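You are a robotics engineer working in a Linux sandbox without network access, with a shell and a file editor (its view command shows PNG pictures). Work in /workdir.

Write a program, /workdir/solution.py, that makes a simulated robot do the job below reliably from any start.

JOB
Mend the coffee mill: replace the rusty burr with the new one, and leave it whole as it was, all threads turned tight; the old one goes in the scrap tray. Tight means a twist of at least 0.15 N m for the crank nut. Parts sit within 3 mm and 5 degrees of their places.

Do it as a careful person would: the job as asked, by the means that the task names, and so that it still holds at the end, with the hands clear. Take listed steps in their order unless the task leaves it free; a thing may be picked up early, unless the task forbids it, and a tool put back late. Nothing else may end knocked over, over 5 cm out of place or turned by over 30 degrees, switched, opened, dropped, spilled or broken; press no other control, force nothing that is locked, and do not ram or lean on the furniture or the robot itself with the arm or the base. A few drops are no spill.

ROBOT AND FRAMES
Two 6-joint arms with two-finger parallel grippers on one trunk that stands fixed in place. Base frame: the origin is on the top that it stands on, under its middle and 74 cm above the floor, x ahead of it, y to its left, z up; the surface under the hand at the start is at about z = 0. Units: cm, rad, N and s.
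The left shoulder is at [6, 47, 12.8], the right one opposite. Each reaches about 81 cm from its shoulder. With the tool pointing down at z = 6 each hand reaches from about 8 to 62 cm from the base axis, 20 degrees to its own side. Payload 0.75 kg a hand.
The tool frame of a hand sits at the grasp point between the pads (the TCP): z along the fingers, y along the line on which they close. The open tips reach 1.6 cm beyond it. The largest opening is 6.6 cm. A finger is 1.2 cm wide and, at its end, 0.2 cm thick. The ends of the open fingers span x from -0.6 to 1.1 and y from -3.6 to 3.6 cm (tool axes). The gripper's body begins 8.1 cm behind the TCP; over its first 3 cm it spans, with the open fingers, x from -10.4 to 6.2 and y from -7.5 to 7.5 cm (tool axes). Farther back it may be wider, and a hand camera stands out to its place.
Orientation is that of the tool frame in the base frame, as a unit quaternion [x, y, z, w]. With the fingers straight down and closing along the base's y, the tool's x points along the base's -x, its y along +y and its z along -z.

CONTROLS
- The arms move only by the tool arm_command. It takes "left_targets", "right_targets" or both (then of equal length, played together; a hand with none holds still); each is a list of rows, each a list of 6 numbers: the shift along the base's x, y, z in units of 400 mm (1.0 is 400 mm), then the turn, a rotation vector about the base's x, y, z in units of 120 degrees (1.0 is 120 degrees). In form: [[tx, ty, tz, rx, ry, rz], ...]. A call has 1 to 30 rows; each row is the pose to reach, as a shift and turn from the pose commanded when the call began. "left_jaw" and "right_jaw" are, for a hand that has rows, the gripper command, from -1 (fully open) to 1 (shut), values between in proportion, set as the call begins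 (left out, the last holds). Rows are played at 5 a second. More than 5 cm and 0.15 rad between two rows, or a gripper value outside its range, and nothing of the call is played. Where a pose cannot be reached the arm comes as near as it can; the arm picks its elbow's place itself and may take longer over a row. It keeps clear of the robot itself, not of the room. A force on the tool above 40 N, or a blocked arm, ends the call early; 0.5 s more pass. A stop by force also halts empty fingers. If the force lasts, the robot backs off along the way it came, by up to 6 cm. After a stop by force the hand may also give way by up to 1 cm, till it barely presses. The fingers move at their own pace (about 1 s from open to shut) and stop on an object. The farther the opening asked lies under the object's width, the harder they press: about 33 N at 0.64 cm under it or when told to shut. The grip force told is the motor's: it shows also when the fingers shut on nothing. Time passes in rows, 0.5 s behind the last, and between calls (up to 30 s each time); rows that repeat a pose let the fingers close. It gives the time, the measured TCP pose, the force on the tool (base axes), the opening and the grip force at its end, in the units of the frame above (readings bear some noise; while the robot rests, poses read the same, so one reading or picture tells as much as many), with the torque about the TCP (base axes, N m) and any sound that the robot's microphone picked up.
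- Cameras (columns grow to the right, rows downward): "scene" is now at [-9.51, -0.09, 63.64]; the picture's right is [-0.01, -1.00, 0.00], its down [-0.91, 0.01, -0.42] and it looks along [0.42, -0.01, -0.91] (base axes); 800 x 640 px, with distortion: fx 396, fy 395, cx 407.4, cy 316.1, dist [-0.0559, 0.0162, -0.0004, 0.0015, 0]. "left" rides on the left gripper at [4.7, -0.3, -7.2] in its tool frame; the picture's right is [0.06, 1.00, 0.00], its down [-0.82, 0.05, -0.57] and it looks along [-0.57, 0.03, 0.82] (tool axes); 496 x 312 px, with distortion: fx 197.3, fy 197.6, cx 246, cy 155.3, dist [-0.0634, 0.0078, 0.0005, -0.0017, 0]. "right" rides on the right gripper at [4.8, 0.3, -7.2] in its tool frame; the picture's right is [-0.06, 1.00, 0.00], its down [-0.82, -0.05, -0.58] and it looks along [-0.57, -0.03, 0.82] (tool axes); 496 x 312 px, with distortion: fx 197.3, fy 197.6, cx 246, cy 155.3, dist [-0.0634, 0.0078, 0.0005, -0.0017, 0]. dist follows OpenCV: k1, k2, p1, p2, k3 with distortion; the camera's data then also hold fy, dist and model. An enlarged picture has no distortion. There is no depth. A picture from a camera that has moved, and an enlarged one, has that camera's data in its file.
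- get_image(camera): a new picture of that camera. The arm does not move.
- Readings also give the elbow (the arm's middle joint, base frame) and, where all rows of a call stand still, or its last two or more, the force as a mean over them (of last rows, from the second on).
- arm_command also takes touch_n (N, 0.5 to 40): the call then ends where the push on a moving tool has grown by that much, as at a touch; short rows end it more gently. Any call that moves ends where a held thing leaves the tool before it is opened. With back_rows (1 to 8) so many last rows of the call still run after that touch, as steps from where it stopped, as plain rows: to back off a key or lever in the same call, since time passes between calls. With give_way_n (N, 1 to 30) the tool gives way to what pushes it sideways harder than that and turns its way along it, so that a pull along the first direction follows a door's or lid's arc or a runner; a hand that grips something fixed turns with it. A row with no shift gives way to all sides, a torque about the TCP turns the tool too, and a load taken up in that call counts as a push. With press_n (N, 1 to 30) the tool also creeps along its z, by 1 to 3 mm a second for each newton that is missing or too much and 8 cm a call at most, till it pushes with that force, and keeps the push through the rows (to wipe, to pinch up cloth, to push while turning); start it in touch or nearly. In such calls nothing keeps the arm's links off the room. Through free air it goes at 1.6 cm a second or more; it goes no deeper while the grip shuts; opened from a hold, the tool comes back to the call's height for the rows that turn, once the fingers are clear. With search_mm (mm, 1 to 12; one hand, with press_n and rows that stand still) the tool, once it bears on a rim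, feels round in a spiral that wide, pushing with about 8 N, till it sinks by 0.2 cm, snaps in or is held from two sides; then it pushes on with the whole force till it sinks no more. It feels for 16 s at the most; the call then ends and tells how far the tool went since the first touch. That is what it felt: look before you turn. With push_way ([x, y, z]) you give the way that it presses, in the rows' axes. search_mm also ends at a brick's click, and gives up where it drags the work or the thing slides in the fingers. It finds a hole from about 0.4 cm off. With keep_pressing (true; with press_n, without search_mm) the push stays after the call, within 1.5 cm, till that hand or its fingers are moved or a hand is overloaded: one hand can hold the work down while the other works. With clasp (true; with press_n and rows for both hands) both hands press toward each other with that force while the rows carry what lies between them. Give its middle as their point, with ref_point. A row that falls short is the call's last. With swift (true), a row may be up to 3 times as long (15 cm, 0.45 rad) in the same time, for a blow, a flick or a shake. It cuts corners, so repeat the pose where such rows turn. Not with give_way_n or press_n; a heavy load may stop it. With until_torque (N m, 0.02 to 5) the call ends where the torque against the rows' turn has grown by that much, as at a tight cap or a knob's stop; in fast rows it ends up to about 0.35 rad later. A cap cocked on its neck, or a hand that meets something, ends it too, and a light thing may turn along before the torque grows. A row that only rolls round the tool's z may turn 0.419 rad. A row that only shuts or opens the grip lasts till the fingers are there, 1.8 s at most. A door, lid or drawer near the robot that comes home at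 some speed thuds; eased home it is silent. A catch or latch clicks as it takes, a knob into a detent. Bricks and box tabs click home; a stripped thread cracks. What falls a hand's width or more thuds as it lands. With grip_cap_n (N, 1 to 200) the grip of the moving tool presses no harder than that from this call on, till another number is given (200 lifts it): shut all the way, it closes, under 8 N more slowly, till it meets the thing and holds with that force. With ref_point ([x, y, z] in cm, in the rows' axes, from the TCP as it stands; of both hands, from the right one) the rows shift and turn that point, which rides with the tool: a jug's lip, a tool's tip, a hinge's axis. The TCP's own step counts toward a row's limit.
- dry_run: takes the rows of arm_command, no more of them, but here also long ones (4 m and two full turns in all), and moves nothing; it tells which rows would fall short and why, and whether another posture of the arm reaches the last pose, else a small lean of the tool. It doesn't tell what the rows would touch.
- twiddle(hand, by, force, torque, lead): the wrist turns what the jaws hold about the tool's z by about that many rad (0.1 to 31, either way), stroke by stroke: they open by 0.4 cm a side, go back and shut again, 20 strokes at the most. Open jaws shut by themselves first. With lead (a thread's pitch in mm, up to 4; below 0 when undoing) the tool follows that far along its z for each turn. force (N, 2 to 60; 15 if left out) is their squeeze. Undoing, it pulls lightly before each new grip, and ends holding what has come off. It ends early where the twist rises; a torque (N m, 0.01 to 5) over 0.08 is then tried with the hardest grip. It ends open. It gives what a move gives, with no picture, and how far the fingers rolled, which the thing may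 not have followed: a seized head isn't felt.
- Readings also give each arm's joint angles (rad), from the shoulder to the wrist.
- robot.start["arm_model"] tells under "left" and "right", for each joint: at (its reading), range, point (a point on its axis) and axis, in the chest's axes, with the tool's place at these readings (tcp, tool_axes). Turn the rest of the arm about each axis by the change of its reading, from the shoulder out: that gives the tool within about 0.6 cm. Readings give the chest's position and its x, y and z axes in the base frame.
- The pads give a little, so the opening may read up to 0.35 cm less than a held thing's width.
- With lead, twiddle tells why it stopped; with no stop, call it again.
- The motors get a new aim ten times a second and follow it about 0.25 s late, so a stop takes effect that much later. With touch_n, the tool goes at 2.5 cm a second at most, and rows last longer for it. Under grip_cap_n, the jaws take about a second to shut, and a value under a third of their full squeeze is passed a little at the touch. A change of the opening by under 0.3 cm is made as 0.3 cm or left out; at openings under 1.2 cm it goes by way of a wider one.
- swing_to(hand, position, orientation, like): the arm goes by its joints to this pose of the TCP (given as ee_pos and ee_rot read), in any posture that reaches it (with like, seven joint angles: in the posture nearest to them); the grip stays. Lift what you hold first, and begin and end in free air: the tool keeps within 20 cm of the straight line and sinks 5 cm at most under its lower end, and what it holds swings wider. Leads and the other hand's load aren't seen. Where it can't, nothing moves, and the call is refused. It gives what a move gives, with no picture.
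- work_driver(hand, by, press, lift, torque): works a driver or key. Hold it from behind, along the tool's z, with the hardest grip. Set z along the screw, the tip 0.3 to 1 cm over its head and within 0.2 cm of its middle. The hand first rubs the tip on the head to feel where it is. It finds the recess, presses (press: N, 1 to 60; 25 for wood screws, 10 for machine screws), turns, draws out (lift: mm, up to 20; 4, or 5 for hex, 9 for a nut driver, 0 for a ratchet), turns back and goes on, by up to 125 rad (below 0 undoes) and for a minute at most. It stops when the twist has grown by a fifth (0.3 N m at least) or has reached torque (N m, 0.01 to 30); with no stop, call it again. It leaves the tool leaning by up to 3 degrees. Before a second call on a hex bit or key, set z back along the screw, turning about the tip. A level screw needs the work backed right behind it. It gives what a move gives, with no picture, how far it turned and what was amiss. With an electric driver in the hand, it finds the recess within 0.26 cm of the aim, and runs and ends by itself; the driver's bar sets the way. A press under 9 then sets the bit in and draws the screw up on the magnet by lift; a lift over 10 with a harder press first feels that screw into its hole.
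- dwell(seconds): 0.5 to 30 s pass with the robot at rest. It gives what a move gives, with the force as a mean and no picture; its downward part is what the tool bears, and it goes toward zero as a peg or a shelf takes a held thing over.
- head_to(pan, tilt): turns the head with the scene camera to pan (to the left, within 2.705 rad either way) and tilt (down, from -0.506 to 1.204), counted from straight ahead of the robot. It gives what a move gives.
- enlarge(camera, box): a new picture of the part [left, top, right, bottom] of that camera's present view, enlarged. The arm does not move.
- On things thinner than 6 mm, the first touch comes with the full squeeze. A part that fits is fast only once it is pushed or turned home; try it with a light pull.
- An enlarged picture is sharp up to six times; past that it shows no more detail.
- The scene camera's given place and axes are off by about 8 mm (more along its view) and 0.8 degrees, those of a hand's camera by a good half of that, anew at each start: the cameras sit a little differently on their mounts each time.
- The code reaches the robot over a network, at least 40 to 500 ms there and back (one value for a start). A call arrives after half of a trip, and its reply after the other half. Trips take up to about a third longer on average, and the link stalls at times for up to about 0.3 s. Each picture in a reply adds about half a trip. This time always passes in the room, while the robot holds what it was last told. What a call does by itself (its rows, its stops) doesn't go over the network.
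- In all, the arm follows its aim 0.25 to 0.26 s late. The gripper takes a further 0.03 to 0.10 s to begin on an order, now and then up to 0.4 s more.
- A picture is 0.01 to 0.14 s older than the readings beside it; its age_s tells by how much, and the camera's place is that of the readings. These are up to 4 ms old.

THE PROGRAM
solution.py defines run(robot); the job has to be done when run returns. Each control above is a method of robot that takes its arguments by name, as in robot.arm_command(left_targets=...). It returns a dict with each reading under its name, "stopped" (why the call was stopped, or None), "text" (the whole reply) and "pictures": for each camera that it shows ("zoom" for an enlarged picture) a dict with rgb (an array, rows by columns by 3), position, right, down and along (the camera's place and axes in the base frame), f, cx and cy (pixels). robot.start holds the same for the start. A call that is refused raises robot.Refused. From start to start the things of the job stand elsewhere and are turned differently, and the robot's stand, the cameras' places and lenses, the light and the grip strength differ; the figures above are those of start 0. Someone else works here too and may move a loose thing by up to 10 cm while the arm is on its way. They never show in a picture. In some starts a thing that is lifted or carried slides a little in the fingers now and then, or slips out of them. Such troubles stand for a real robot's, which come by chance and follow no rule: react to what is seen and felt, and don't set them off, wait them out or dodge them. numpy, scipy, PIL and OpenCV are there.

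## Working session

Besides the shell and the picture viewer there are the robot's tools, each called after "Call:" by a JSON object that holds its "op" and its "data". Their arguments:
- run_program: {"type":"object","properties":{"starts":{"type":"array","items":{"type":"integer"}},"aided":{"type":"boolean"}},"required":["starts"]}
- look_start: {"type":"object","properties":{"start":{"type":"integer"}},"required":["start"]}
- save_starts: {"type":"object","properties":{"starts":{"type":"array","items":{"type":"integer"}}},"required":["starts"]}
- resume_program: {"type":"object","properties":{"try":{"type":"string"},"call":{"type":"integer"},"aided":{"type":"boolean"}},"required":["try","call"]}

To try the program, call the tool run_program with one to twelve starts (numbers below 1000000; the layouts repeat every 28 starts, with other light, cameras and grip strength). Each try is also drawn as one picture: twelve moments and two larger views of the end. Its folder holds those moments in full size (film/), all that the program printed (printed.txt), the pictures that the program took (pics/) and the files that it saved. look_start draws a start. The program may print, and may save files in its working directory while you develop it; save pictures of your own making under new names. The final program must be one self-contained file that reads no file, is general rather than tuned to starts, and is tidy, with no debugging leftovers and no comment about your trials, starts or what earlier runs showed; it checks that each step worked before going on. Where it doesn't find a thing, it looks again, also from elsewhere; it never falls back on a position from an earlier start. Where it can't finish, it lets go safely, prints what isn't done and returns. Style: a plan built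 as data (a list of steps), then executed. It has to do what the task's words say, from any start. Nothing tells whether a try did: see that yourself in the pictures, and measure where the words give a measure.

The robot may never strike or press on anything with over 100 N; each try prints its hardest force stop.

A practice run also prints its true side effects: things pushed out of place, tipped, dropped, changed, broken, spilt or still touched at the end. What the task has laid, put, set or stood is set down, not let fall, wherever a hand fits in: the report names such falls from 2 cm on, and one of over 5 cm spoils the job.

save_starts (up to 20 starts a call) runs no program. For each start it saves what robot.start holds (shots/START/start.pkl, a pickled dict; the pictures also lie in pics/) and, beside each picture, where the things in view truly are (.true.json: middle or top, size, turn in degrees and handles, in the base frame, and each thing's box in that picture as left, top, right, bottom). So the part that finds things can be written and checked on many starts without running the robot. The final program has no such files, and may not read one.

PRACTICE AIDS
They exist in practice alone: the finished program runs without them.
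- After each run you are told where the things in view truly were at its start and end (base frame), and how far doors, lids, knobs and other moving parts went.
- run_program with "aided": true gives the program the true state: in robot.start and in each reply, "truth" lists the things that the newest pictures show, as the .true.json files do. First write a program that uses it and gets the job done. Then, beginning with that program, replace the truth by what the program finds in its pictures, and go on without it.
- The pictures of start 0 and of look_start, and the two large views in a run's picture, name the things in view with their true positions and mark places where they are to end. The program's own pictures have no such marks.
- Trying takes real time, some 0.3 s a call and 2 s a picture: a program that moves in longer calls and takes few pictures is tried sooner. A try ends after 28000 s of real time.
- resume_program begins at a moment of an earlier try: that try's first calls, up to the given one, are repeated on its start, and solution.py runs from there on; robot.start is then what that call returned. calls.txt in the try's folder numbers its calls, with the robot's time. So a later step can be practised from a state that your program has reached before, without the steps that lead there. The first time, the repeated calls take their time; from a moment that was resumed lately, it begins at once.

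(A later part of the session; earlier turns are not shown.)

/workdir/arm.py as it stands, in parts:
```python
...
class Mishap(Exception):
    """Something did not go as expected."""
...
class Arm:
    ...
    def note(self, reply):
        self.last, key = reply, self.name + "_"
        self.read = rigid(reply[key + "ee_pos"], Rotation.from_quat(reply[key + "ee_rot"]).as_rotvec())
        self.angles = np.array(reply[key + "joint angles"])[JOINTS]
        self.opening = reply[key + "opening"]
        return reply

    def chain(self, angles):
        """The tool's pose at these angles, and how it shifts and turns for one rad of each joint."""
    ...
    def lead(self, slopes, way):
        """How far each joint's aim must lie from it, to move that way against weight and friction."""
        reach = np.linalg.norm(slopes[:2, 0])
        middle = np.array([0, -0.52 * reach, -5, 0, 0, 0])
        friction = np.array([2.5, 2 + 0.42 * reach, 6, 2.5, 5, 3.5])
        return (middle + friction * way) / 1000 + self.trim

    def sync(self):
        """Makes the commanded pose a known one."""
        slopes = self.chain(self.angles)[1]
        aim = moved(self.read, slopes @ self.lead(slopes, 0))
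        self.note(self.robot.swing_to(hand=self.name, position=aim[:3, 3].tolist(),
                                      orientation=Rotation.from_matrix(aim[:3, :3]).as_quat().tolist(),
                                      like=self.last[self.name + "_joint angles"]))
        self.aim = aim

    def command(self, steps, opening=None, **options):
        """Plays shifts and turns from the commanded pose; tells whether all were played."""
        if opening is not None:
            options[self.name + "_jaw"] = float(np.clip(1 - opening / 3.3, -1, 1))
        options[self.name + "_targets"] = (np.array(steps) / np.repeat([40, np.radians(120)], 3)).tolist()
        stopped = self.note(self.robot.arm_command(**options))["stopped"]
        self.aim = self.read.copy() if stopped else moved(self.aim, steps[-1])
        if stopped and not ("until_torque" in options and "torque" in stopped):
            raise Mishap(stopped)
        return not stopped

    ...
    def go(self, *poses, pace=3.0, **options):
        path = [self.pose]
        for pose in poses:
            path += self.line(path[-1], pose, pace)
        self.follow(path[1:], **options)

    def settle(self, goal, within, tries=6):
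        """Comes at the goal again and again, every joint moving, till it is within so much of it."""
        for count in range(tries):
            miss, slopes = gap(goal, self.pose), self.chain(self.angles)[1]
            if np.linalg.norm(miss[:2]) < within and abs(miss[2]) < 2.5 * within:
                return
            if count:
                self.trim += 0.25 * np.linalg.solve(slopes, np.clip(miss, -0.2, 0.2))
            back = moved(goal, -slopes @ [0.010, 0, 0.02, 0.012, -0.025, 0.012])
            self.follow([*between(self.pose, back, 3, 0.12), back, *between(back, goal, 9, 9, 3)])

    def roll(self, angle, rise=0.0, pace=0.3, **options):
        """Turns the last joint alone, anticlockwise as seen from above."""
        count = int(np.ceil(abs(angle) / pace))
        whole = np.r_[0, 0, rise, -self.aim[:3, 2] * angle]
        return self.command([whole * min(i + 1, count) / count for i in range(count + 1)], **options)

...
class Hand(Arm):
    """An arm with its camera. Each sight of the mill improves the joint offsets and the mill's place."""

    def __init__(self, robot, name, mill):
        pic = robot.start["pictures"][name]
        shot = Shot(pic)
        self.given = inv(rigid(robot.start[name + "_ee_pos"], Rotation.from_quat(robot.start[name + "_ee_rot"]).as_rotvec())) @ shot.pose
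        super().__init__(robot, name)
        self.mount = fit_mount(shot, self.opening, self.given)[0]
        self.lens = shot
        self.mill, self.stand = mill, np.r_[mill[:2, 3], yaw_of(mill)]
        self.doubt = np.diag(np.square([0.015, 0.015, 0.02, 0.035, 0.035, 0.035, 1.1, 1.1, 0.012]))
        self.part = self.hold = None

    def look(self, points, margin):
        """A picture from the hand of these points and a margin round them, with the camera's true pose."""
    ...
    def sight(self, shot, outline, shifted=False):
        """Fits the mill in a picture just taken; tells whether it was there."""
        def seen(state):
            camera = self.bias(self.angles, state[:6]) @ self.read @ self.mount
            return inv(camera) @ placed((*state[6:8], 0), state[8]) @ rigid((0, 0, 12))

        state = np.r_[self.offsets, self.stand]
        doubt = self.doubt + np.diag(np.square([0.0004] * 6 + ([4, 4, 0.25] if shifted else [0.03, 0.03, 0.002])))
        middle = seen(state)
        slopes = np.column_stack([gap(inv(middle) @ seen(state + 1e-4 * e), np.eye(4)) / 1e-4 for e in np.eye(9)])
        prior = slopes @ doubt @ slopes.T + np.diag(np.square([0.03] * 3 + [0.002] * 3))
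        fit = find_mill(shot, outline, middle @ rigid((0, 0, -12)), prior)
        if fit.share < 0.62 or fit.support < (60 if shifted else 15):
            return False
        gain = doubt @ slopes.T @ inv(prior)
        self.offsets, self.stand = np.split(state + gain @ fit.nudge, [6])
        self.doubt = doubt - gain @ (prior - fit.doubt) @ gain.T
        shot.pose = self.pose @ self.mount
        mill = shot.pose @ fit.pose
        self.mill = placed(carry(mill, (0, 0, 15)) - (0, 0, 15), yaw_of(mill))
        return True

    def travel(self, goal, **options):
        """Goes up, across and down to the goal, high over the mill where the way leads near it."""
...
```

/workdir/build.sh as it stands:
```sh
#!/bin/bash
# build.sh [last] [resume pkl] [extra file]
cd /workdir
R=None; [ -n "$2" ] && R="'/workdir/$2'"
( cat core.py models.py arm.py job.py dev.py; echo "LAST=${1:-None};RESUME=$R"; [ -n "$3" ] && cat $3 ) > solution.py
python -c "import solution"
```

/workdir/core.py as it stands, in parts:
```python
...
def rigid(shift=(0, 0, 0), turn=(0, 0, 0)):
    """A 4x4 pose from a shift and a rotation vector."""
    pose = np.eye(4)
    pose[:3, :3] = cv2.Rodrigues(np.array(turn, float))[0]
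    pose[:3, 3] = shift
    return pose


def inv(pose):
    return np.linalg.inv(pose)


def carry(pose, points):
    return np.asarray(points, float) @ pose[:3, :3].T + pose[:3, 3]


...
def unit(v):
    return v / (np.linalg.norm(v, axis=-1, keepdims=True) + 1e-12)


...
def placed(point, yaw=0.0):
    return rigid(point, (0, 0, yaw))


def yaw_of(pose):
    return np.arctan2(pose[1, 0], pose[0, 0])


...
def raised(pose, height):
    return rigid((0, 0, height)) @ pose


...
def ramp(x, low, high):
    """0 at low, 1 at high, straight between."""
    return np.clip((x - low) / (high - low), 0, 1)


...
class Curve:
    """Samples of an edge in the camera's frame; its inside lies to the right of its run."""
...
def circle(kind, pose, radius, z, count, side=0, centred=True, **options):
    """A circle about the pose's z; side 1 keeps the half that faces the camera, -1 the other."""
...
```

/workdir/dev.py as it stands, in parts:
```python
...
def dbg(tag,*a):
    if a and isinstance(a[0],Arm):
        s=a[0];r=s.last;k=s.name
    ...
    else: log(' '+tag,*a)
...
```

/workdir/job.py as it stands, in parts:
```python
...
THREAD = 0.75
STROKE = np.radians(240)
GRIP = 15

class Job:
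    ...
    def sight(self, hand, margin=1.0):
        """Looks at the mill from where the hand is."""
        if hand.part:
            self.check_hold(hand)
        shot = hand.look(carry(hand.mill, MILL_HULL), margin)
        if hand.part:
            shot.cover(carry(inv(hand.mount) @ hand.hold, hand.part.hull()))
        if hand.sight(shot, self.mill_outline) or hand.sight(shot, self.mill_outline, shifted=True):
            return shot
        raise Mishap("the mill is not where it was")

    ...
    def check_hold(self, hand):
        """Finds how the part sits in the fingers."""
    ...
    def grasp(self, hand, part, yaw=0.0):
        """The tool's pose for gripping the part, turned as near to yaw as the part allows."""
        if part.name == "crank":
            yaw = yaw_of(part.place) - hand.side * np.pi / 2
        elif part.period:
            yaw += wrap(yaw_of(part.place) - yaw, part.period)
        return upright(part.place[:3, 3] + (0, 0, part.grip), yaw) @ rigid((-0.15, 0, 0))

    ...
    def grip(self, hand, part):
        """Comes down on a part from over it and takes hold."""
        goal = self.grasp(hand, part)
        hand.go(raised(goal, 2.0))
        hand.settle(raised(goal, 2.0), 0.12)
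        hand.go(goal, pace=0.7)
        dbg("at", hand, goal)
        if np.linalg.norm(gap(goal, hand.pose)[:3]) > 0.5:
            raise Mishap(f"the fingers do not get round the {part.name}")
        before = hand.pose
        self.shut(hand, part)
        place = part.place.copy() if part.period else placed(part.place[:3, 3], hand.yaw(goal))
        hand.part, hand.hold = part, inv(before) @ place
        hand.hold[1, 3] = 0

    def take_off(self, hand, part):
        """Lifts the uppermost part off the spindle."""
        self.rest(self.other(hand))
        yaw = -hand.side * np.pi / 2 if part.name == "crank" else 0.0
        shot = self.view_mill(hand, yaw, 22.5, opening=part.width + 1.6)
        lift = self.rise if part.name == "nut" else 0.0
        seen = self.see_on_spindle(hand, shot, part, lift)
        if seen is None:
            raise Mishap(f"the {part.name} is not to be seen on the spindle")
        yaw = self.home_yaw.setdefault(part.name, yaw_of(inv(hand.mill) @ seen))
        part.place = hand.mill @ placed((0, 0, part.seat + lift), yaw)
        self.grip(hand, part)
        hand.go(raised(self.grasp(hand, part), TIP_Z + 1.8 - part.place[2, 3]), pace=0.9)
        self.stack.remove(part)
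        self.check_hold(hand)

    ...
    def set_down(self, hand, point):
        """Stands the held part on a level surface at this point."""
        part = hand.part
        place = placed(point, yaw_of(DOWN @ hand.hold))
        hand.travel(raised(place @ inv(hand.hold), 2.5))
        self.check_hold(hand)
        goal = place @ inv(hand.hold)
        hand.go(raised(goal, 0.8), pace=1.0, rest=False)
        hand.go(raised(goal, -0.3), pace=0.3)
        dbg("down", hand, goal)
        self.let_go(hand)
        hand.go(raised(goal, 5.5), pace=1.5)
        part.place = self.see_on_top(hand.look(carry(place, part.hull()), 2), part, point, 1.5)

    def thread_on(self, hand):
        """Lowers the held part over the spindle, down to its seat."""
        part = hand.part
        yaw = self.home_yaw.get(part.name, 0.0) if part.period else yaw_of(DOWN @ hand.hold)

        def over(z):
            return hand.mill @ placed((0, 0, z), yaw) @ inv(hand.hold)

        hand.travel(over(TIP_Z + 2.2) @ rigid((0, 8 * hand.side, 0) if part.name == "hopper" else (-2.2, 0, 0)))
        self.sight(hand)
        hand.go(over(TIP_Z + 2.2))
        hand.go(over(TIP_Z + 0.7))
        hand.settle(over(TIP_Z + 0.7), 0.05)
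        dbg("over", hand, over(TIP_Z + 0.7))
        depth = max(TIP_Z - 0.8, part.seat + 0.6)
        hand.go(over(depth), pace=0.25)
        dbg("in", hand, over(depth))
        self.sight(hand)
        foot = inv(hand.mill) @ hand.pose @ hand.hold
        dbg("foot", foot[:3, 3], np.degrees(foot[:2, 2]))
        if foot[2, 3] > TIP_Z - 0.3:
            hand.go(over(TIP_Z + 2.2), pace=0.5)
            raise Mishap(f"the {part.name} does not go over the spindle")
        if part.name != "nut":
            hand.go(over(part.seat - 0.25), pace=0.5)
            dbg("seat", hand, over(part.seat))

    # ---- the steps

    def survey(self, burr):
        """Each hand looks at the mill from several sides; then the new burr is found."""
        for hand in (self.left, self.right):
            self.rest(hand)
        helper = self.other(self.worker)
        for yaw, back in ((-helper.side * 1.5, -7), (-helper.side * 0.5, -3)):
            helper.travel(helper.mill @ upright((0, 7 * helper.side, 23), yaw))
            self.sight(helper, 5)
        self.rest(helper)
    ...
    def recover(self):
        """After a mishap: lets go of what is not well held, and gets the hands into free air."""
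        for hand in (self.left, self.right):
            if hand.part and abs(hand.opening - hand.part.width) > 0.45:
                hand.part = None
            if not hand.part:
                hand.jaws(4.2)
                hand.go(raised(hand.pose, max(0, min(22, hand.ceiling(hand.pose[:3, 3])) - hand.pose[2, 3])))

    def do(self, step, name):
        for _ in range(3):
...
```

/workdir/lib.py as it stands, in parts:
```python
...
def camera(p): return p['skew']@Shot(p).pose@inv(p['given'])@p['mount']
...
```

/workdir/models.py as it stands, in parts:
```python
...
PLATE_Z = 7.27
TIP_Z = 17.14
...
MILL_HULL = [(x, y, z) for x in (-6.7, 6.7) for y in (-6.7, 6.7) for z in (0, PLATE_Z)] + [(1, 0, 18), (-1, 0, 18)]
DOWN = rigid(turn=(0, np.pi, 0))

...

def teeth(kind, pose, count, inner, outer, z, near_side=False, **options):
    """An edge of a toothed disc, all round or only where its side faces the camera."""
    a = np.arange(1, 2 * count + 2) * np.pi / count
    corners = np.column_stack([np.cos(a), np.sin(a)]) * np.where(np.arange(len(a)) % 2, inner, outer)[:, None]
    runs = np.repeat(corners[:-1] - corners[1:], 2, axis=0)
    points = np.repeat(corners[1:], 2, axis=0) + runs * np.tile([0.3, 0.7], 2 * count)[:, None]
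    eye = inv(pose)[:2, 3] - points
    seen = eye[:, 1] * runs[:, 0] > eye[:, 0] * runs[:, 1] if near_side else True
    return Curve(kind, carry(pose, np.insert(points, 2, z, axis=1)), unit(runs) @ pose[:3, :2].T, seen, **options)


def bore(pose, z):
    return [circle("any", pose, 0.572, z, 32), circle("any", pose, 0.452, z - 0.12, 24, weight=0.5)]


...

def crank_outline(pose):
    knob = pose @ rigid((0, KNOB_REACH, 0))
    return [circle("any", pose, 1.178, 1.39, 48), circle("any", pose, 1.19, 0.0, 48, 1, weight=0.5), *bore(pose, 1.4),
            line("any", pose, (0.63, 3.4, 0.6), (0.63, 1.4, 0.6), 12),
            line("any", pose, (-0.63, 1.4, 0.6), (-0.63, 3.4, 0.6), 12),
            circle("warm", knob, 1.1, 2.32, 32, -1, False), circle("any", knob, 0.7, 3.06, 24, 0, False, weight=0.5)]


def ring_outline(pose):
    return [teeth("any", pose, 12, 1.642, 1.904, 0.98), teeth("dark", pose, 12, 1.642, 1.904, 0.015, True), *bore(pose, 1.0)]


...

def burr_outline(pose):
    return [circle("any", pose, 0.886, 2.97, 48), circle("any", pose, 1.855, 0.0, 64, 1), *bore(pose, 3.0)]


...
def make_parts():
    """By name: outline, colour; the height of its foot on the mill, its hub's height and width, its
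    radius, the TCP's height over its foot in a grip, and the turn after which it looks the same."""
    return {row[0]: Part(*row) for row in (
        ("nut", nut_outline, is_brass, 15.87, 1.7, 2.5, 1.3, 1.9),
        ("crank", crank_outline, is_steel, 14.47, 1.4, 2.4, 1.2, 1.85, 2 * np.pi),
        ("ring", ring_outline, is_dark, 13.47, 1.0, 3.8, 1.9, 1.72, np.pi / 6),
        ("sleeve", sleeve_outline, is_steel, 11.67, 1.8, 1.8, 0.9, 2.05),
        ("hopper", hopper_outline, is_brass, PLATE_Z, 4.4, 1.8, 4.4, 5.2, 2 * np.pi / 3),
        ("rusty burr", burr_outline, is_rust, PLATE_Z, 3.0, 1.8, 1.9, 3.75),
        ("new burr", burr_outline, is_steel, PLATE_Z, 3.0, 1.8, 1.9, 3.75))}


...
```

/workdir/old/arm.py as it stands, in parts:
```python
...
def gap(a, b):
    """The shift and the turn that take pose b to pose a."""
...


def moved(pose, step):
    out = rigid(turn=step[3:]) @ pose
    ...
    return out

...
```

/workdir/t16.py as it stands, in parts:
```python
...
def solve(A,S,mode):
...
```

View /workdir/v/a.png

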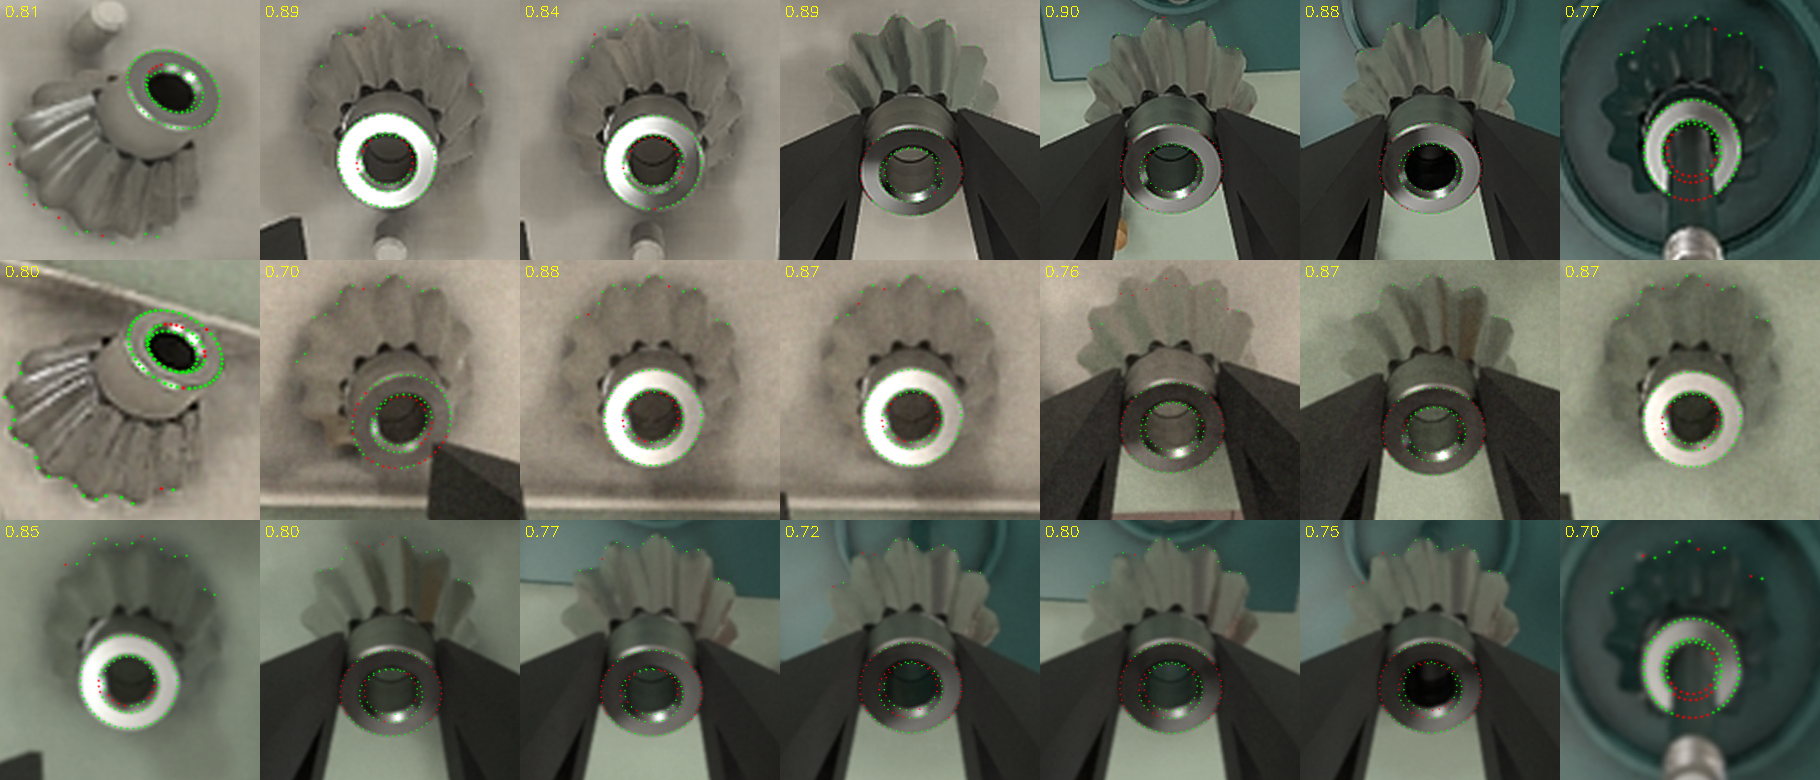

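```bash
cd /workdir && python - <<'E'
def sub(f,*pairs):
    s=open(f).read()
    for a,b in pairs:
        assert a in s,(f,a)
        s=s.replace(a,b)
    open(f,'w').write(s)
def cut(f,a,b,new):
    s=open(f).read();i=s.index(a);j=s.index(b,i+1);open(f,'w').write(s[:i]+new+s[j:])
open('ed.py','w').write('''def sub(f,*pairs):
    s=open(f).read()
    for a,b in pairs:
        assert a in s,(f,a)
        s=s.replace(a,b)
    open(f,'w').write(s)
def cut(f,a,b,new):
    s=open(f).read();i=s.index(a);j=s.index(b,i+1) if b else len(s);open(f,'w').write(s[:i]+new+s[j:])
''')
cut('models.py','def teeth(','def bore(','''def teeth(kind, pose, inner, outer, z, facing=None, **options):
    """An edge of a disc with twelve teeth: all round, or where its "flanks" or its "half" face the camera."""
    a = np.arange(1, 26) * np.pi / 12
    corners = np.column_stack([np.cos(a), np.sin(a)]) * np.where(np.arange(25) % 2, inner, outer)[:, None]
    runs = np.repeat(corners[:-1] - corners[1:], 2, axis=0)
    points = np.repeat(corners[1:], 2, axis=0) + runs * np.tile([0.3, 0.7], 24)[:, None]
    outward = points if facing == "half" else runs[:, ::-1] * (-1, 1)
    seen = np.sum((inv(pose)[:2, 3] - points * (facing != "half")) * outward, axis=1) > 0 if facing else True
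    return Curve(kind, carry(pose, np.insert(points, 2, z, axis=1)), unit(runs) @ pose[:3, :2].T, seen, **options)


''')
sub('models.py',
 ('teeth("any", pose, 12, 1.642, 1.904, 0.98), teeth("dark", pose, 12, 1.642, 1.904, 0.015, True)','teeth("any", pose, 1.642, 1.904, 0.98), teeth("dark", pose, 1.642, 1.904, 0.015, "flanks")'),
 ('''def burr_outline(pose):
    return [circle("any", pose, 0.886, 2.97, 48), circle("any", pose, 1.855, 0.0, 64, 1), *bore(pose, 3.0)]
''','''def worn_burr_outline(pose):
    return [circle("any", pose, 0.886, 2.97, 48), circle("warm", pose, 1.855, 0.0, 64, 1), *bore(pose, 3.0)]


def sharp_burr_outline(pose):
    return [circle("any", pose, 0.886, 2.97, 48), teeth("any", pose, 1.629, 1.985, 0.02, "half", weight=1.5), *bore(pose, 3.0)]
'''),
 ('("rusty burr", burr_outline','("rusty burr", worn_burr_outline'),
 ('("new burr", burr_outline, is_steel, PLATE_Z, 3.0, 1.8, 1.9, 3.75)','("new burr", sharp_burr_outline, is_steel, PLATE_Z, 3.0, 1.8, 1.9, 3.75, np.pi / 6)'),
 ('''def crank_outline(pose):
''','''def crank_outline(pose):
    """The crank, leaning towards its knob as it does when it rests."""
    pose = pose @ CRANK_LEAN
'''),
 ('DOWN = rigid','CRANK_LEAN = rigid((0, 0, 0.056), (-0.047, 0, 0))\nDOWN = rigid'))
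cut('arm.py','    def sync(self):','    def command(','''    def resting_aim(self):
        """The command that keeps the arm where it is."""
        slopes = self.chain(self.angles)[1]
        return moved(self.read, slopes @ self.lead(slopes, 0))

    def sync(self):
        """Makes the commanded pose a known one."""
        self.aim = self.resting_aim()
        self.note(self.robot.swing_to(hand=self.name, position=self.aim[:3, 3].tolist(),
                                      orientation=Rotation.from_matrix(self.aim[:3, :3]).as_quat().tolist(),
                                      like=self.last[self.name + "_joint angles"]))

''')
sub('arm.py',('self.read.copy() if stopped','self.resting_aim() if stopped'),
 ('self.trim += 0.25 * np.linalg.solve(slopes, np.clip(miss, -0.2, 0.2))','self.trim += np.linalg.solve(slopes, np.clip(miss, -0.6, 0.6)) * (0.25 + 0.5 * ramp(np.linalg.norm(miss[:3]), 0.2, 0.5))'),
 ('''    def roll(self''','''    def lower(self, goal, pace):
        """Goes down to the goal, and on by what it falls short."""
        self.go(goal, pace=pace)
        short = self.pose[2, 3] - goal[2, 3]
        if short > 0.12:
            self.go(raised(goal, -min(short, 0.35)))

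    def roll(self'''),
 ('0.035, 1.1, 1.1, 0.012]))','0.035, 1.1, 1.1, 0.012] + [0.04] * 3 + [0.006] * 3))'),
 ('@ self.read @ self.mount\n            return','@ self.read @ rigid(state[9:12], state[12:]) @ self.mount\n            return'),
 ('state = np.r_[self.offsets, self.stand]','state = np.r_[self.offsets, self.stand, np.zeros(6)]'),
 ('[0.03, 0.03, 0.002])))','[0.03, 0.03, 0.002]) + [0] * 6))'),
 ('np.eye(9)','np.eye(15)'),
 ('self.offsets, self.stand = np.split(state + gain @ fit.nudge, [6])','self.offsets, self.stand, shift, turn = np.split(state + gain @ fit.nudge, [6, 9, 12])\n        self.mount = rigid(shift, turn) @ self.mount'),
 ('improves the joint offsets and the mill\'s place','improves joint offsets, camera mount and the mill\'s place'))
sub('job.py',
 ('yaw = yaw_of(part.place) - hand.side * np.pi / 2','yaw = yaw_of(part.place) - hand.side * CRANK_GRIP'),
 ('yaw = -hand.side * np.pi / 2 if part.name == "crank" else 0.0','yaw = -hand.side * CRANK_GRIP if part.name == "crank" else 0.0'),
 ('GRIP = 15','GRIP = 20\nCRANK_GRIP = np.radians(67.5)'),
 ('        hand.go(goal, pace=0.7)\n','        hand.lower(goal, 0.7)\n'),
 ('place = placed(point, yaw_of(DOWN @ hand.hold))','place = placed(point, hand.side * np.pi / 2 if part.name == "crank" else yaw_of(DOWN @ hand.hold))'),
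 ('''        if hand.part:
            self.check_hold(hand)
        shot = hand.look(carry(hand.mill''','''        shot = hand.look(carry(hand.mill'''),
 ('''hand.pose[2, 3])))
''','''hand.pose[2, 3])))
            hand.sync()
'''))
cut('job.py','    def thread_on(','    # ---- the steps','''    def thread_on(self, hand):
        """Lowers the held part over the spindle, down to its seat."""
        part = hand.part
        yaw = self.home_yaw.get(part.name, yaw_of(DOWN @ hand.hold)) if part.period else yaw_of(DOWN @ hand.hold)
        lean = CRANK_LEAN if part.name == "crank" else np.eye(4)
        seat = part.seat + THREAD * (part.name == "nut")

        def over(z):
            return hand.mill @ placed((0, 0, z), yaw) @ inv(hand.hold @ lean)

        hand.travel(over(TIP_Z + 2.2) @ rigid((0, 8 * hand.side, 0) if part.name == "hopper" else (-2.2, 0, 0)))
        self.check_hold(hand)
        self.sight(hand)
        hand.go(over(TIP_Z + 2.2), over(TIP_Z + 0.7))
        for _ in range(3):
            goal = over(TIP_Z + 0.7)
            hand.settle(goal, 0.05)
            self.check_hold(hand)
            if np.linalg.norm(gap(over(TIP_Z + 0.7), goal)[:2]) < 0.06:
                break
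        dbg("over", hand, over(TIP_Z + 0.7))
        for depth in (0.8, 1.2):
            hand.go(over(TIP_Z - depth), pace=0.25)
            self.check_hold(hand)
            foot = inv(hand.mill) @ hand.pose @ hand.hold @ lean
            dbg("in", hand, over(TIP_Z - depth))
            dbg("foot", foot[:3, 3], np.degrees(foot[:2, 2]))
            if foot[2, 3] < max(TIP_Z - 0.55, seat + 0.2):
                break
        else:
            hand.go(over(TIP_Z + 2.2), pace=0.5)
            raise Mishap(f"the {part.name} does not go over the spindle")
        if part.name != "nut":
            hand.go(over(seat - 0.25), pace=0.5)
            dbg("seat", hand, over(seat))

''')
E
grep -n "def recover" -A12 job.py; ./build.sh 15
```

```text
375:    def recover(self):
376-        """After a mishap: lets go of what is not well held, and gets the hands into free air."""
377-        for hand in (self.left, self.right):
378-            if hand.part and abs(hand.opening - hand.part.width) > 0.45:
379-                hand.part = None
380-            if not hand.part:
381-                hand.jaws(4.2)
382-                hand.go(raised(hand.pose, max(0, min(22, hand.ceiling(hand.pose[:3, 3])) - hand.pose[2, 3])))
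383-            hand.sync()
384-
385-    def do(self, step, name):
386-        for _ in range(3):
387-            try:
```

Call:
{"op": "run_program", "data": {"starts": [1,2,3,4,5,6,7,8,9,10,11,13], "aided": true}}

```text
start 1: the program ran to its end; ended at 933 s after 427 calls; force stops 0; side effects: none; picture: runs/023_start1/film.png
truly, at the start (base frame, cm): coffee mill middle [14.5, -5.0, 8.6], turned 90.0 degrees; new burr middle [20.1, -49.4, 1.5], turned -177.0 degrees; bean hopper middle [14.5, -5.0, 10.1], turned 90.0 degrees; setting ring middle [14.5, -5.0, 14.0], turned 90.0 degrees; mill crank middle [14.5, -2.8, 16.0], turned 90.0 degrees; crank nut middle [14.5, -5.0, 16.7], turned 90.0 degrees; rusty burr middle [14.5, -5.0, 8.8], turned 90.0 degrees; scrap tray top [30.0, 26.9, 0.4], turned 94.0 degrees; scrap tray middle [30.0, 26.9, 1.3], turned 94.0 degrees; spares tray middle [20.7, -34.4, 0.8], turned 109.0 degrees
truly, at the end (base frame, cm): coffee mill middle [14.5, -5.0, 8.6], turned 90.0 degrees; new burr middle [14.5, -5.0, 8.8], turned 180.0 degrees; bean hopper middle [14.5, -5.0, 10.1], turned 90.0 degrees; setting ring middle [14.5, -5.0, 14.0], turned 90.0 degrees; mill crank middle [14.5, -2.8, 16.0], turned 90.0 degrees; crank nut middle [14.5, -5.0, 16.7], turned 78.0 degrees; rusty burr middle [29.3, 26.4, 1.9], turned 91.0 degrees; scrap tray top [30.0, 26.9, 0.4], turned 94.0 degrees; spares tray middle [20.7, -34.4, 0.8], turned 109.0 degrees; scrap tray middle [30.0, 26.9, 1.3], turned 94.0 degrees

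start 2: the program ran to its end; ended at 782 s after 406 calls; force stops 0; side effects: none; picture: runs/023_start2/film.png
truly, at the start (base frame, cm): coffee mill middle [19.5, 5.0, 8.6], turned 90.0 degrees; new burr middle [37.1, -25.0, 1.9], turned 11.0 degrees; bean hopper middle [19.5, 5.0, 10.1], turned 90.0 degrees; setting ring middle [19.5, 5.0, 14.0], turned 90.0 degrees; mill crank middle [19.5, 7.2, 16.0], turned 90.0 degrees; crank nut middle [19.5, 5.0, 16.7], turned 90.0 degrees; rusty burr middle [19.5, 5.0, 8.8], turned 90.0 degrees; scrap tray top [23.8, 38.8, 0.4], turned 126.0 degrees; scrap tray middle [23.8, 38.8, 1.3], turned 126.0 degrees; spares tray middle [33.5, -22.4, 0.8], turned 87.0 degrees
truly, at the end (base frame, cm): coffee mill middle [19.5, 5.0, 8.6], turned 90.0 degrees; new burr middle [19.5, 5.0, 8.8], turned 4.0 degrees; bean hopper middle [19.5, 5.0, 10.1], turned 89.0 degrees; setting ring middle [19.4, 5.0, 14.0], turned 89.0 degrees; mill crank middle [19.4, 7.2, 16.0], turned 90.0 degrees; crank nut middle [19.5, 5.0, 16.7], turned 169.0 degrees; rusty burr middle [22.9, 38.5, 1.9], turned 89.0 degrees; scrap tray top [23.8, 38.8, 0.4], turned 126.0 degrees; scrap tray middle [23.8, 38.8, 1.3], turned 126.0 degrees; spares tray middle [33.5, -22.4, 0.8], turned 87.0 degrees

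start 3: the program ran to its end; ended at 752 s after 418 calls; force stops 0; side effects: none; picture: runs/023_start3/film.png
truly, at the start (base frame, cm): coffee mill middle [19.5, 5.0, 8.6], turned 90.0 degrees; new burr middle [36.1, -28.7, 1.5], turned 145.0 degrees; bean hopper middle [19.5, 5.0, 10.1], turned 90.0 degrees; setting ring middle [19.5, 5.0, 14.0], turned 90.0 degrees; mill crank middle [19.5, 7.2, 16.0], turned 90.0 degrees; crank nut middle [19.5, 5.0, 16.7], turned 90.0 degrees; rusty burr middle [19.5, 5.0, 8.8], turned 90.0 degrees; scrap tray top [23.4, 38.1, 0.4], turned 84.0 degrees; scrap tray middle [23.4, 38.1, 1.3], turned 84.0 degrees; spares tray middle [20.8, -26.8, 0.8], turned 74.0 degrees
truly, at the end (base frame, cm): coffee mill middle [19.5, 5.0, 8.6], turned 90.0 degrees; new burr middle [19.5, 5.0, 8.8], turned 158.0 degrees; bean hopper middle [19.5, 5.0, 10.1], turned 89.0 degrees; setting ring middle [19.5, 5.0, 14.0], turned 90.0 degrees; mill crank middle [19.5, 7.2, 16.0], turned 89.0 degrees; crank nut middle [19.5, 5.0, 16.7], turned 175.0 degrees; rusty burr middle [22.3, 37.3, 1.9], turned 91.0 degrees; scrap tray top [23.4, 38.1, 0.4], turned 84.0 degrees; scrap tray middle [23.4, 38.1, 1.3], turned 84.0 degrees; spares tray middle [20.8, -26.8, 0.8], turned 74.0 degrees
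park crank: stopped in row 22 (left hand): the held thing left the tool; the commanded pose is now the measured one

start 4: the program ran to its end; ended at 742 s after 342 calls; force stops 0; side effects: none; picture: runs/023_start4/film.png
truly, at the start (base frame, cm): coffee mill middle [14.5, 5.0, 8.6], turned 90.0 degrees; new burr middle [21.5, -34.6, 1.9], turned -39.0 degrees; bean hopper middle [14.5, 5.0, 10.1], turned 90.0 degrees; setting ring middle [14.5, 5.0, 14.0], turned 90.0 degrees; mill crank middle [14.5, 7.2, 16.0], turned 90.0 degrees; crank nut middle [14.5, 5.0, 16.7], turned 90.0 degrees; rusty burr middle [14.5, 5.0, 8.8], turned 90.0 degrees; scrap tray top [29.6, 33.6, 0.4], turned 81.0 degrees; scrap tray middle [29.6, 33.6, 1.3], turned 81.0 degrees; spares tray middle [19.8, -30.1, 0.8], turned 83.0 degrees
truly, at the end (base frame, cm): coffee mill middle [14.5, 5.0, 8.6], turned 90.0 degrees; new burr middle [14.5, 4.9, 8.8], turned -23.0 degrees; bean hopper middle [14.5, 4.9, 10.1], turned 90.0 degrees; setting ring middle [14.5, 4.9, 14.0], turned 90.0 degrees; mill crank middle [24.1, 18.5, 1.2], turned 148.0 degrees; crank nut middle [14.7, 18.8, 0.9], turned 157.0 degrees; rusty burr middle [29.8, 33.3, 1.9], turned 88.0 degrees; scrap tray top [29.6, 33.6, 0.4], turned 81.0 degrees; scrap tray middle [29.6, 33.6, 1.3], turned 81.0 degrees; spares tray middle [19.8, -30.2, 0.8], turned 83.0 degrees
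park crank: the crank sits badly in the fingers
install crank: stopped in row 5 (left hand): the held thing left the tool; the commanded pose is now the measured one
install crank: the crank is not to be seen
install crank: the crank is not to be seen

start 5: the program ran to its end; ended at 804 s after 431 calls; force stops 0; side effects: none; picture: runs/023_start5/film.png
truly, at the start (base frame, cm): coffee mill middle [19.5, 0.0, 8.6], turned 90.0 degrees; new burr middle [35.2, -36.5, 1.5], turned 168.0 degrees; bean hopper middle [19.5, 0.0, 10.1], turned 90.0 degrees; setting ring middle [19.5, 0.0, 14.0], turned 90.0 degrees; mill crank middle [19.5, 2.2, 16.0], turned 90.0 degrees; crank nut middle [19.5, 0.0, 16.7], turned 90.0 degrees; rusty burr middle [19.5, 0.0, 8.8], turned 90.0 degrees; scrap tray top [24.3, 35.3, 0.4], turned 104.0 degrees; scrap tray middle [24.3, 35.3, 1.3], turned 104.0 degrees; spares tray middle [24.0, -28.7, 0.8], turned 89.0 degrees
truly, at the end (base frame, cm): coffee mill middle [19.5, 0.0, 8.6], turned 90.0 degrees; new burr middle [19.5, 0.0, 8.8], turned 158.0 degrees; bean hopper middle [19.4, 0.0, 10.1], turned 90.0 degrees; setting ring middle [19.5, 0.0, 14.0], turned 90.0 degrees; mill crank middle [19.4, 2.2, 16.0], turned 92.0 degrees; crank nut middle [19.5, 0.0, 16.7], turned 46.0 degrees; rusty burr middle [24.1, 36.3, 1.9], turned 90.0 degrees; scrap tray top [24.3, 35.3, 0.4], turned 104.0 degrees; scrap tray middle [24.3, 35.3, 1.3], turned 104.0 degrees; spares tray middle [24.0, -28.7, 0.8], turned 89.0 degrees

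start 6: the program ran to its end; ended at 843 s after 417 calls; force stops 0; side effects: none; picture: runs/023_start6/film.png
truly, at the start (base frame, cm): coffee mill middle [14.5, -5.0, 8.6], turned 90.0 degrees; new burr middle [24.7, -33.9, 1.9], turned -116.0 degrees; bean hopper middle [14.5, -5.0, 10.1], turned 90.0 degrees; setting ring middle [14.5, -5.0, 14.0], turned 90.0 degrees; mill crank middle [14.5, -2.8, 16.0], turned 90.0 degrees; crank nut middle [14.5, -5.0, 16.7], turned 90.0 degrees; rusty burr middle [14.5, -5.0, 8.8], turned 90.0 degrees; scrap tray top [15.3, 25.5, 0.4], turned 86.0 degrees; scrap tray middle [15.3, 25.5, 1.3], turned 86.0 degrees; spares tray middle [26.9, -37.0, 0.8], turned 116.0 degrees
truly, at the end (base frame, cm): coffee mill middle [14.5, -5.0, 8.6], turned 90.0 degrees; new burr middle [14.5, -4.9, 8.8], turned -113.0 degrees; bean hopper middle [14.5, -4.9, 10.1], turned 90.0 degrees; setting ring middle [14.5, -5.0, 14.0], turned 89.0 degrees; mill crank middle [14.4, -2.8, 16.0], turned 91.0 degrees; crank nut middle [14.5, -5.0, 16.7], turned 72.0 degrees; rusty burr middle [15.9, 25.8, 1.9], turned 96.0 degrees; scrap tray top [15.3, 25.5, 0.4], turned 86.0 degrees; spares tray middle [26.9, -37.0, 0.8], turned 116.0 degrees; scrap tray middle [15.3, 25.5, 1.3], turned 86.0 degrees

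start 7: the program ran to its end; ended at 723 s after 401 calls; force stops 0; side effects: none; picture: runs/023_start7/film.png
truly, at the start (base frame, cm): coffee mill middle [19.5, 5.0, 8.6], turned 90.0 degrees; new burr middle [27.2, -31.0, 1.9], turned -1.0 degrees; bean hopper middle [19.5, 5.0, 10.1], turned 90.0 degrees; setting ring middle [19.5, 5.0, 14.0], turned 90.0 degrees; mill crank middle [19.5, 7.2, 16.0], turned 90.0 degrees; crank nut middle [19.5, 5.0, 16.7], turned 90.0 degrees; rusty burr middle [19.5, 5.0, 8.8], turned 90.0 degrees; scrap tray top [18.9, 33.6, 0.4], turned 118.0 degrees; scrap tray middle [18.9, 33.6, 1.3], turned 118.0 degrees; spares tray middle [30.2, -28.0, 0.8], turned 88.0 degrees
truly, at the end (base frame, cm): coffee mill middle [19.5, 5.0, 8.6], turned 90.0 degrees; new burr middle [19.5, 4.9, 8.8], turned -1.0 degrees; bean hopper middle [19.5, 5.0, 10.1], turned 90.0 degrees; setting ring middle [19.5, 5.0, 14.0], turned 90.0 degrees; mill crank middle [19.5, 7.2, 16.0], turned 89.0 degrees; crank nut middle [19.5, 5.0, 16.7], turned 107.0 degrees; rusty burr middle [18.4, 33.1, 1.9], turned 90.0 degrees; scrap tray top [18.9, 33.6, 0.4], turned 118.0 degrees; scrap tray middle [18.9, 33.6, 1.3], turned 118.0 degrees; spares tray middle [30.2, -28.0, 0.8], turned 88.0 degrees

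start 8: the program ran to its end; ended at 746 s after 410 calls; force stops 0; side effects: none; picture: runs/023_start8/film.png
truly, at the start (base frame, cm): coffee mill middle [19.5, 0.0, 8.6], turned 90.0 degrees; new burr middle [35.3, -37.5, 1.5], turned -159.0 degrees; bean hopper middle [19.5, 0.0, 10.1], turned 90.0 degrees; setting ring middle [19.5, 0.0, 14.0], turned 90.0 degrees; mill crank middle [19.5, 2.2, 16.0], turned 90.0 degrees; crank nut middle [19.5, 0.0, 16.7], turned 90.0 degrees; rusty burr middle [19.5, 0.0, 8.8], turned 90.0 degrees; scrap tray top [33.1, 29.5, 0.4], turned 81.0 degrees; scrap tray middle [33.1, 29.5, 1.3], turned 81.0 degrees; spares tray middle [21.3, -30.2, 0.8], turned 84.0 degrees
truly, at the end (base frame, cm): coffee mill middle [19.5, 0.0, 8.6], turned 90.0 degrees; new burr middle [19.5, 0.1, 8.8], turned -146.0 degrees; bean hopper middle [19.6, 0.1, 10.1], turned 90.0 degrees; setting ring middle [19.5, 0.1, 14.0], turned 89.0 degrees; mill crank middle [19.4, 2.2, 16.0], turned 92.0 degrees; crank nut middle [19.5, 0.0, 16.7], turned 47.0 degrees; rusty burr middle [34.1, 30.2, 1.9], turned 90.0 degrees; scrap tray top [33.1, 29.5, 0.4], turned 81.0 degrees; spares tray middle [21.3, -30.2, 0.8], turned 84.0 degrees; scrap tray middle [33.1, 29.5, 1.3], turned 81.0 degrees

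start 9: the program ran to its end; ended at 956 s after 478 calls; force stops 0; side effects: none; picture: runs/023_start9/film.png
truly, at the start (base frame, cm): coffee mill middle [14.5, 5.0, 8.6], turned 90.0 degrees; new burr middle [17.2, -35.6, 1.5], turned 176.0 degrees; bean hopper middle [14.5, 5.0, 10.1], turned 90.0 degrees; setting ring middle [14.5, 5.0, 14.0], turned 90.0 degrees; mill crank middle [14.5, 7.2, 16.0], turned 90.0 degrees; crank nut middle [14.5, 5.0, 16.7], turned 90.0 degrees; rusty burr middle [14.5, 5.0, 8.8], turned 90.0 degrees; scrap tray top [25.8, 35.6, 0.4], turned 81.0 degrees; scrap tray middle [25.8, 35.6, 1.3], turned 81.0 degrees; spares tray middle [19.9, -24.8, 0.8], turned 81.0 degrees
truly, at the end (base frame, cm): coffee mill middle [14.5, 5.0, 8.6], turned 90.0 degrees; new burr middle [14.5, 5.0, 8.8], turned -153.0 degrees; bean hopper middle [14.5, 5.0, 10.1], turned 90.0 degrees; setting ring middle [14.5, 5.0, 14.0], turned 150.0 degrees; mill crank middle [14.4, 7.2, 16.0], turned 90.0 degrees; crank nut middle [14.5, 5.0, 16.7], turned 9.0 degrees; rusty burr middle [26.1, 35.6, 1.9], turned 89.0 degrees; scrap tray top [25.8, 35.6, 0.4], turned 81.0 degrees; scrap tray middle [25.8, 35.6, 1.3], turned 81.0 degrees; spares tray middle [19.9, -24.8, 0.8], turned 81.0 degrees
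park ring: stopped in row 10 (left hand): the held thing left the tool; the commanded pose is now the measured one
install new burr: the fingers do not get round the new burr
install ring: stopped in row 5 (left hand): the held thing left the tool; the commanded pose is now the measured one

start 10: the program ran to its end; ended at 778 s after 424 calls; force stops 0; side effects: none; picture: runs/023_start10/film.png
truly, at the start (base frame, cm): coffee mill middle [14.5, 0.0, 8.6], turned 90.0 degrees; new burr middle [21.8, -28.6, 1.9], turned -88.0 degrees; bean hopper middle [14.5, 0.0, 10.1], turned 90.0 degrees; setting ring middle [14.5, 0.0, 14.0], turned 90.0 degrees; mill crank middle [14.5, 2.2, 16.0], turned 90.0 degrees; crank nut middle [14.5, 0.0, 16.7], turned 90.0 degrees; rusty burr middle [14.5, 0.0, 8.8], turned 90.0 degrees; scrap tray top [19.5, 29.4, 0.4], turned 78.0 degrees; scrap tray middle [19.5, 29.4, 1.3], turned 78.0 degrees; spares tray middle [17.6, -29.3, 0.8], turned 106.0 degrees
truly, at the end (base frame, cm): coffee mill middle [14.5, 0.0, 8.6], turned 90.0 degrees; new burr middle [14.5, -0.1, 8.8], turned -92.0 degrees; bean hopper middle [14.5, -0.1, 10.1], turned 91.0 degrees; setting ring middle [14.5, -0.1, 14.0], turned 90.0 degrees; mill crank middle [14.5, 2.2, 16.0], turned 90.0 degrees; crank nut middle [14.5, 0.0, 16.7], turned 141.0 degrees; rusty burr middle [19.4, 29.4, 1.9], turned 90.0 degrees; scrap tray top [19.5, 29.4, 0.4], turned 78.0 degrees; scrap tray middle [19.5, 29.4, 1.3], turned 78.0 degrees; spares tray middle [17.6, -29.3, 0.8], turned 106.0 degrees

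start 11: the program ran to its end; ended at 415 s after 228 calls; force stops 0; side effects: none; picture: runs/023_start11/film.png
truly, at the start (base frame, cm): coffee mill middle [19.5, 0.0, 8.6], turned 90.0 degrees; new burr middle [22.3, -41.5, 1.5], turned -150.0 degrees; bean hopper middle [19.5, 0.0, 10.1], turned 90.0 degrees; setting ring middle [19.5, 0.0, 14.0], turned 90.0 degrees; mill crank middle [19.5, 2.2, 16.0], turned 90.0 degrees; crank nut middle [19.5, 0.0, 16.7], turned 90.0 degrees; rusty burr middle [19.5, 0.0, 8.8], turned 90.0 degrees; scrap tray top [33.2, 30.6, 0.4], turned 91.0 degrees; scrap tray middle [33.2, 30.6, 1.3], turned 91.0 degrees; spares tray middle [22.9, -32.2, 0.8], turned 64.0 degrees
truly, at the end (base frame, cm): coffee mill middle [19.5, 0.0, 8.6], turned 90.0 degrees; new burr middle [22.3, -41.5, 1.5], turned -150.0 degrees; bean hopper middle [33.7, 1.2, 2.8], turned 92.0 degrees; spacer sleeve middle [6.6, -14.9, 0.9], turned 90.0 degrees; setting ring middle [12.7, -14.2, 0.5], turned 92.0 degrees; mill crank middle [29.1, -14.1, 1.5], turned 2.0 degrees; crank nut middle [19.8, -14.2, 0.9], turned 47.0 degrees; rusty burr middle [30.2, -5.1, 1.5], turned 101.0 degrees; scrap tray top [33.2, 30.6, 0.4], turned 91.0 degrees; scrap tray middle [33.2, 30.6, 1.3], turned 91.0 degrees; spares tray middle [22.9, -32.2, 0.8], turned 64.0 degrees
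scrap rusty burr: the rusty burr is out of reach

start 13: the program ran to its end; ended at 804 s after 430 calls; force stops 0; side effects: none; picture: runs/023_start13/film.png
truly, at the start (base frame, cm): coffee mill middle [14.5, 5.0, 8.6], turned 90.0 degrees; new burr middle [34.0, -21.2, 1.5], turned -8.0 degrees; bean hopper middle [14.5, 5.0, 10.1], turned 90.0 degrees; setting ring middle [14.5, 5.0, 14.0], turned 90.0 degrees; mill crank middle [14.5, 7.2, 16.0], turned 90.0 degrees; crank nut middle [14.5, 5.0, 16.7], turned 90.0 degrees; rusty burr middle [14.5, 5.0, 8.8], turned 90.0 degrees; scrap tray top [25.0, 39.5, 0.4], turned 66.0 degrees; scrap tray middle [25.0, 39.5, 1.3], turned 66.0 degrees; spares tray middle [14.0, -26.3, 0.8], turned 91.0 degrees
truly, at the end (base frame, cm): coffee mill middle [14.5, 5.0, 8.6], turned 90.0 degrees; new burr middle [14.5, 5.0, 8.8], turned -2.0 degrees; bean hopper middle [14.5, 4.9, 10.1], turned 91.0 degrees; setting ring middle [14.5, 5.0, 14.0], turned 90.0 degrees; mill crank middle [14.6, 7.2, 16.0], turned 87.0 degrees; crank nut middle [14.5, 5.0, 16.7], turned 159.0 degrees; rusty burr middle [24.8, 39.8, 1.9], turned 90.0 degrees; scrap tray top [25.0, 39.4, 0.4], turned 66.0 degrees; scrap tray middle [25.0, 39.4, 1.3], turned 66.0 degrees; spares tray middle [14.0, -26.3, 0.8], turned 91.0 degrees
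install new burr: the fingers missed the new burr
```

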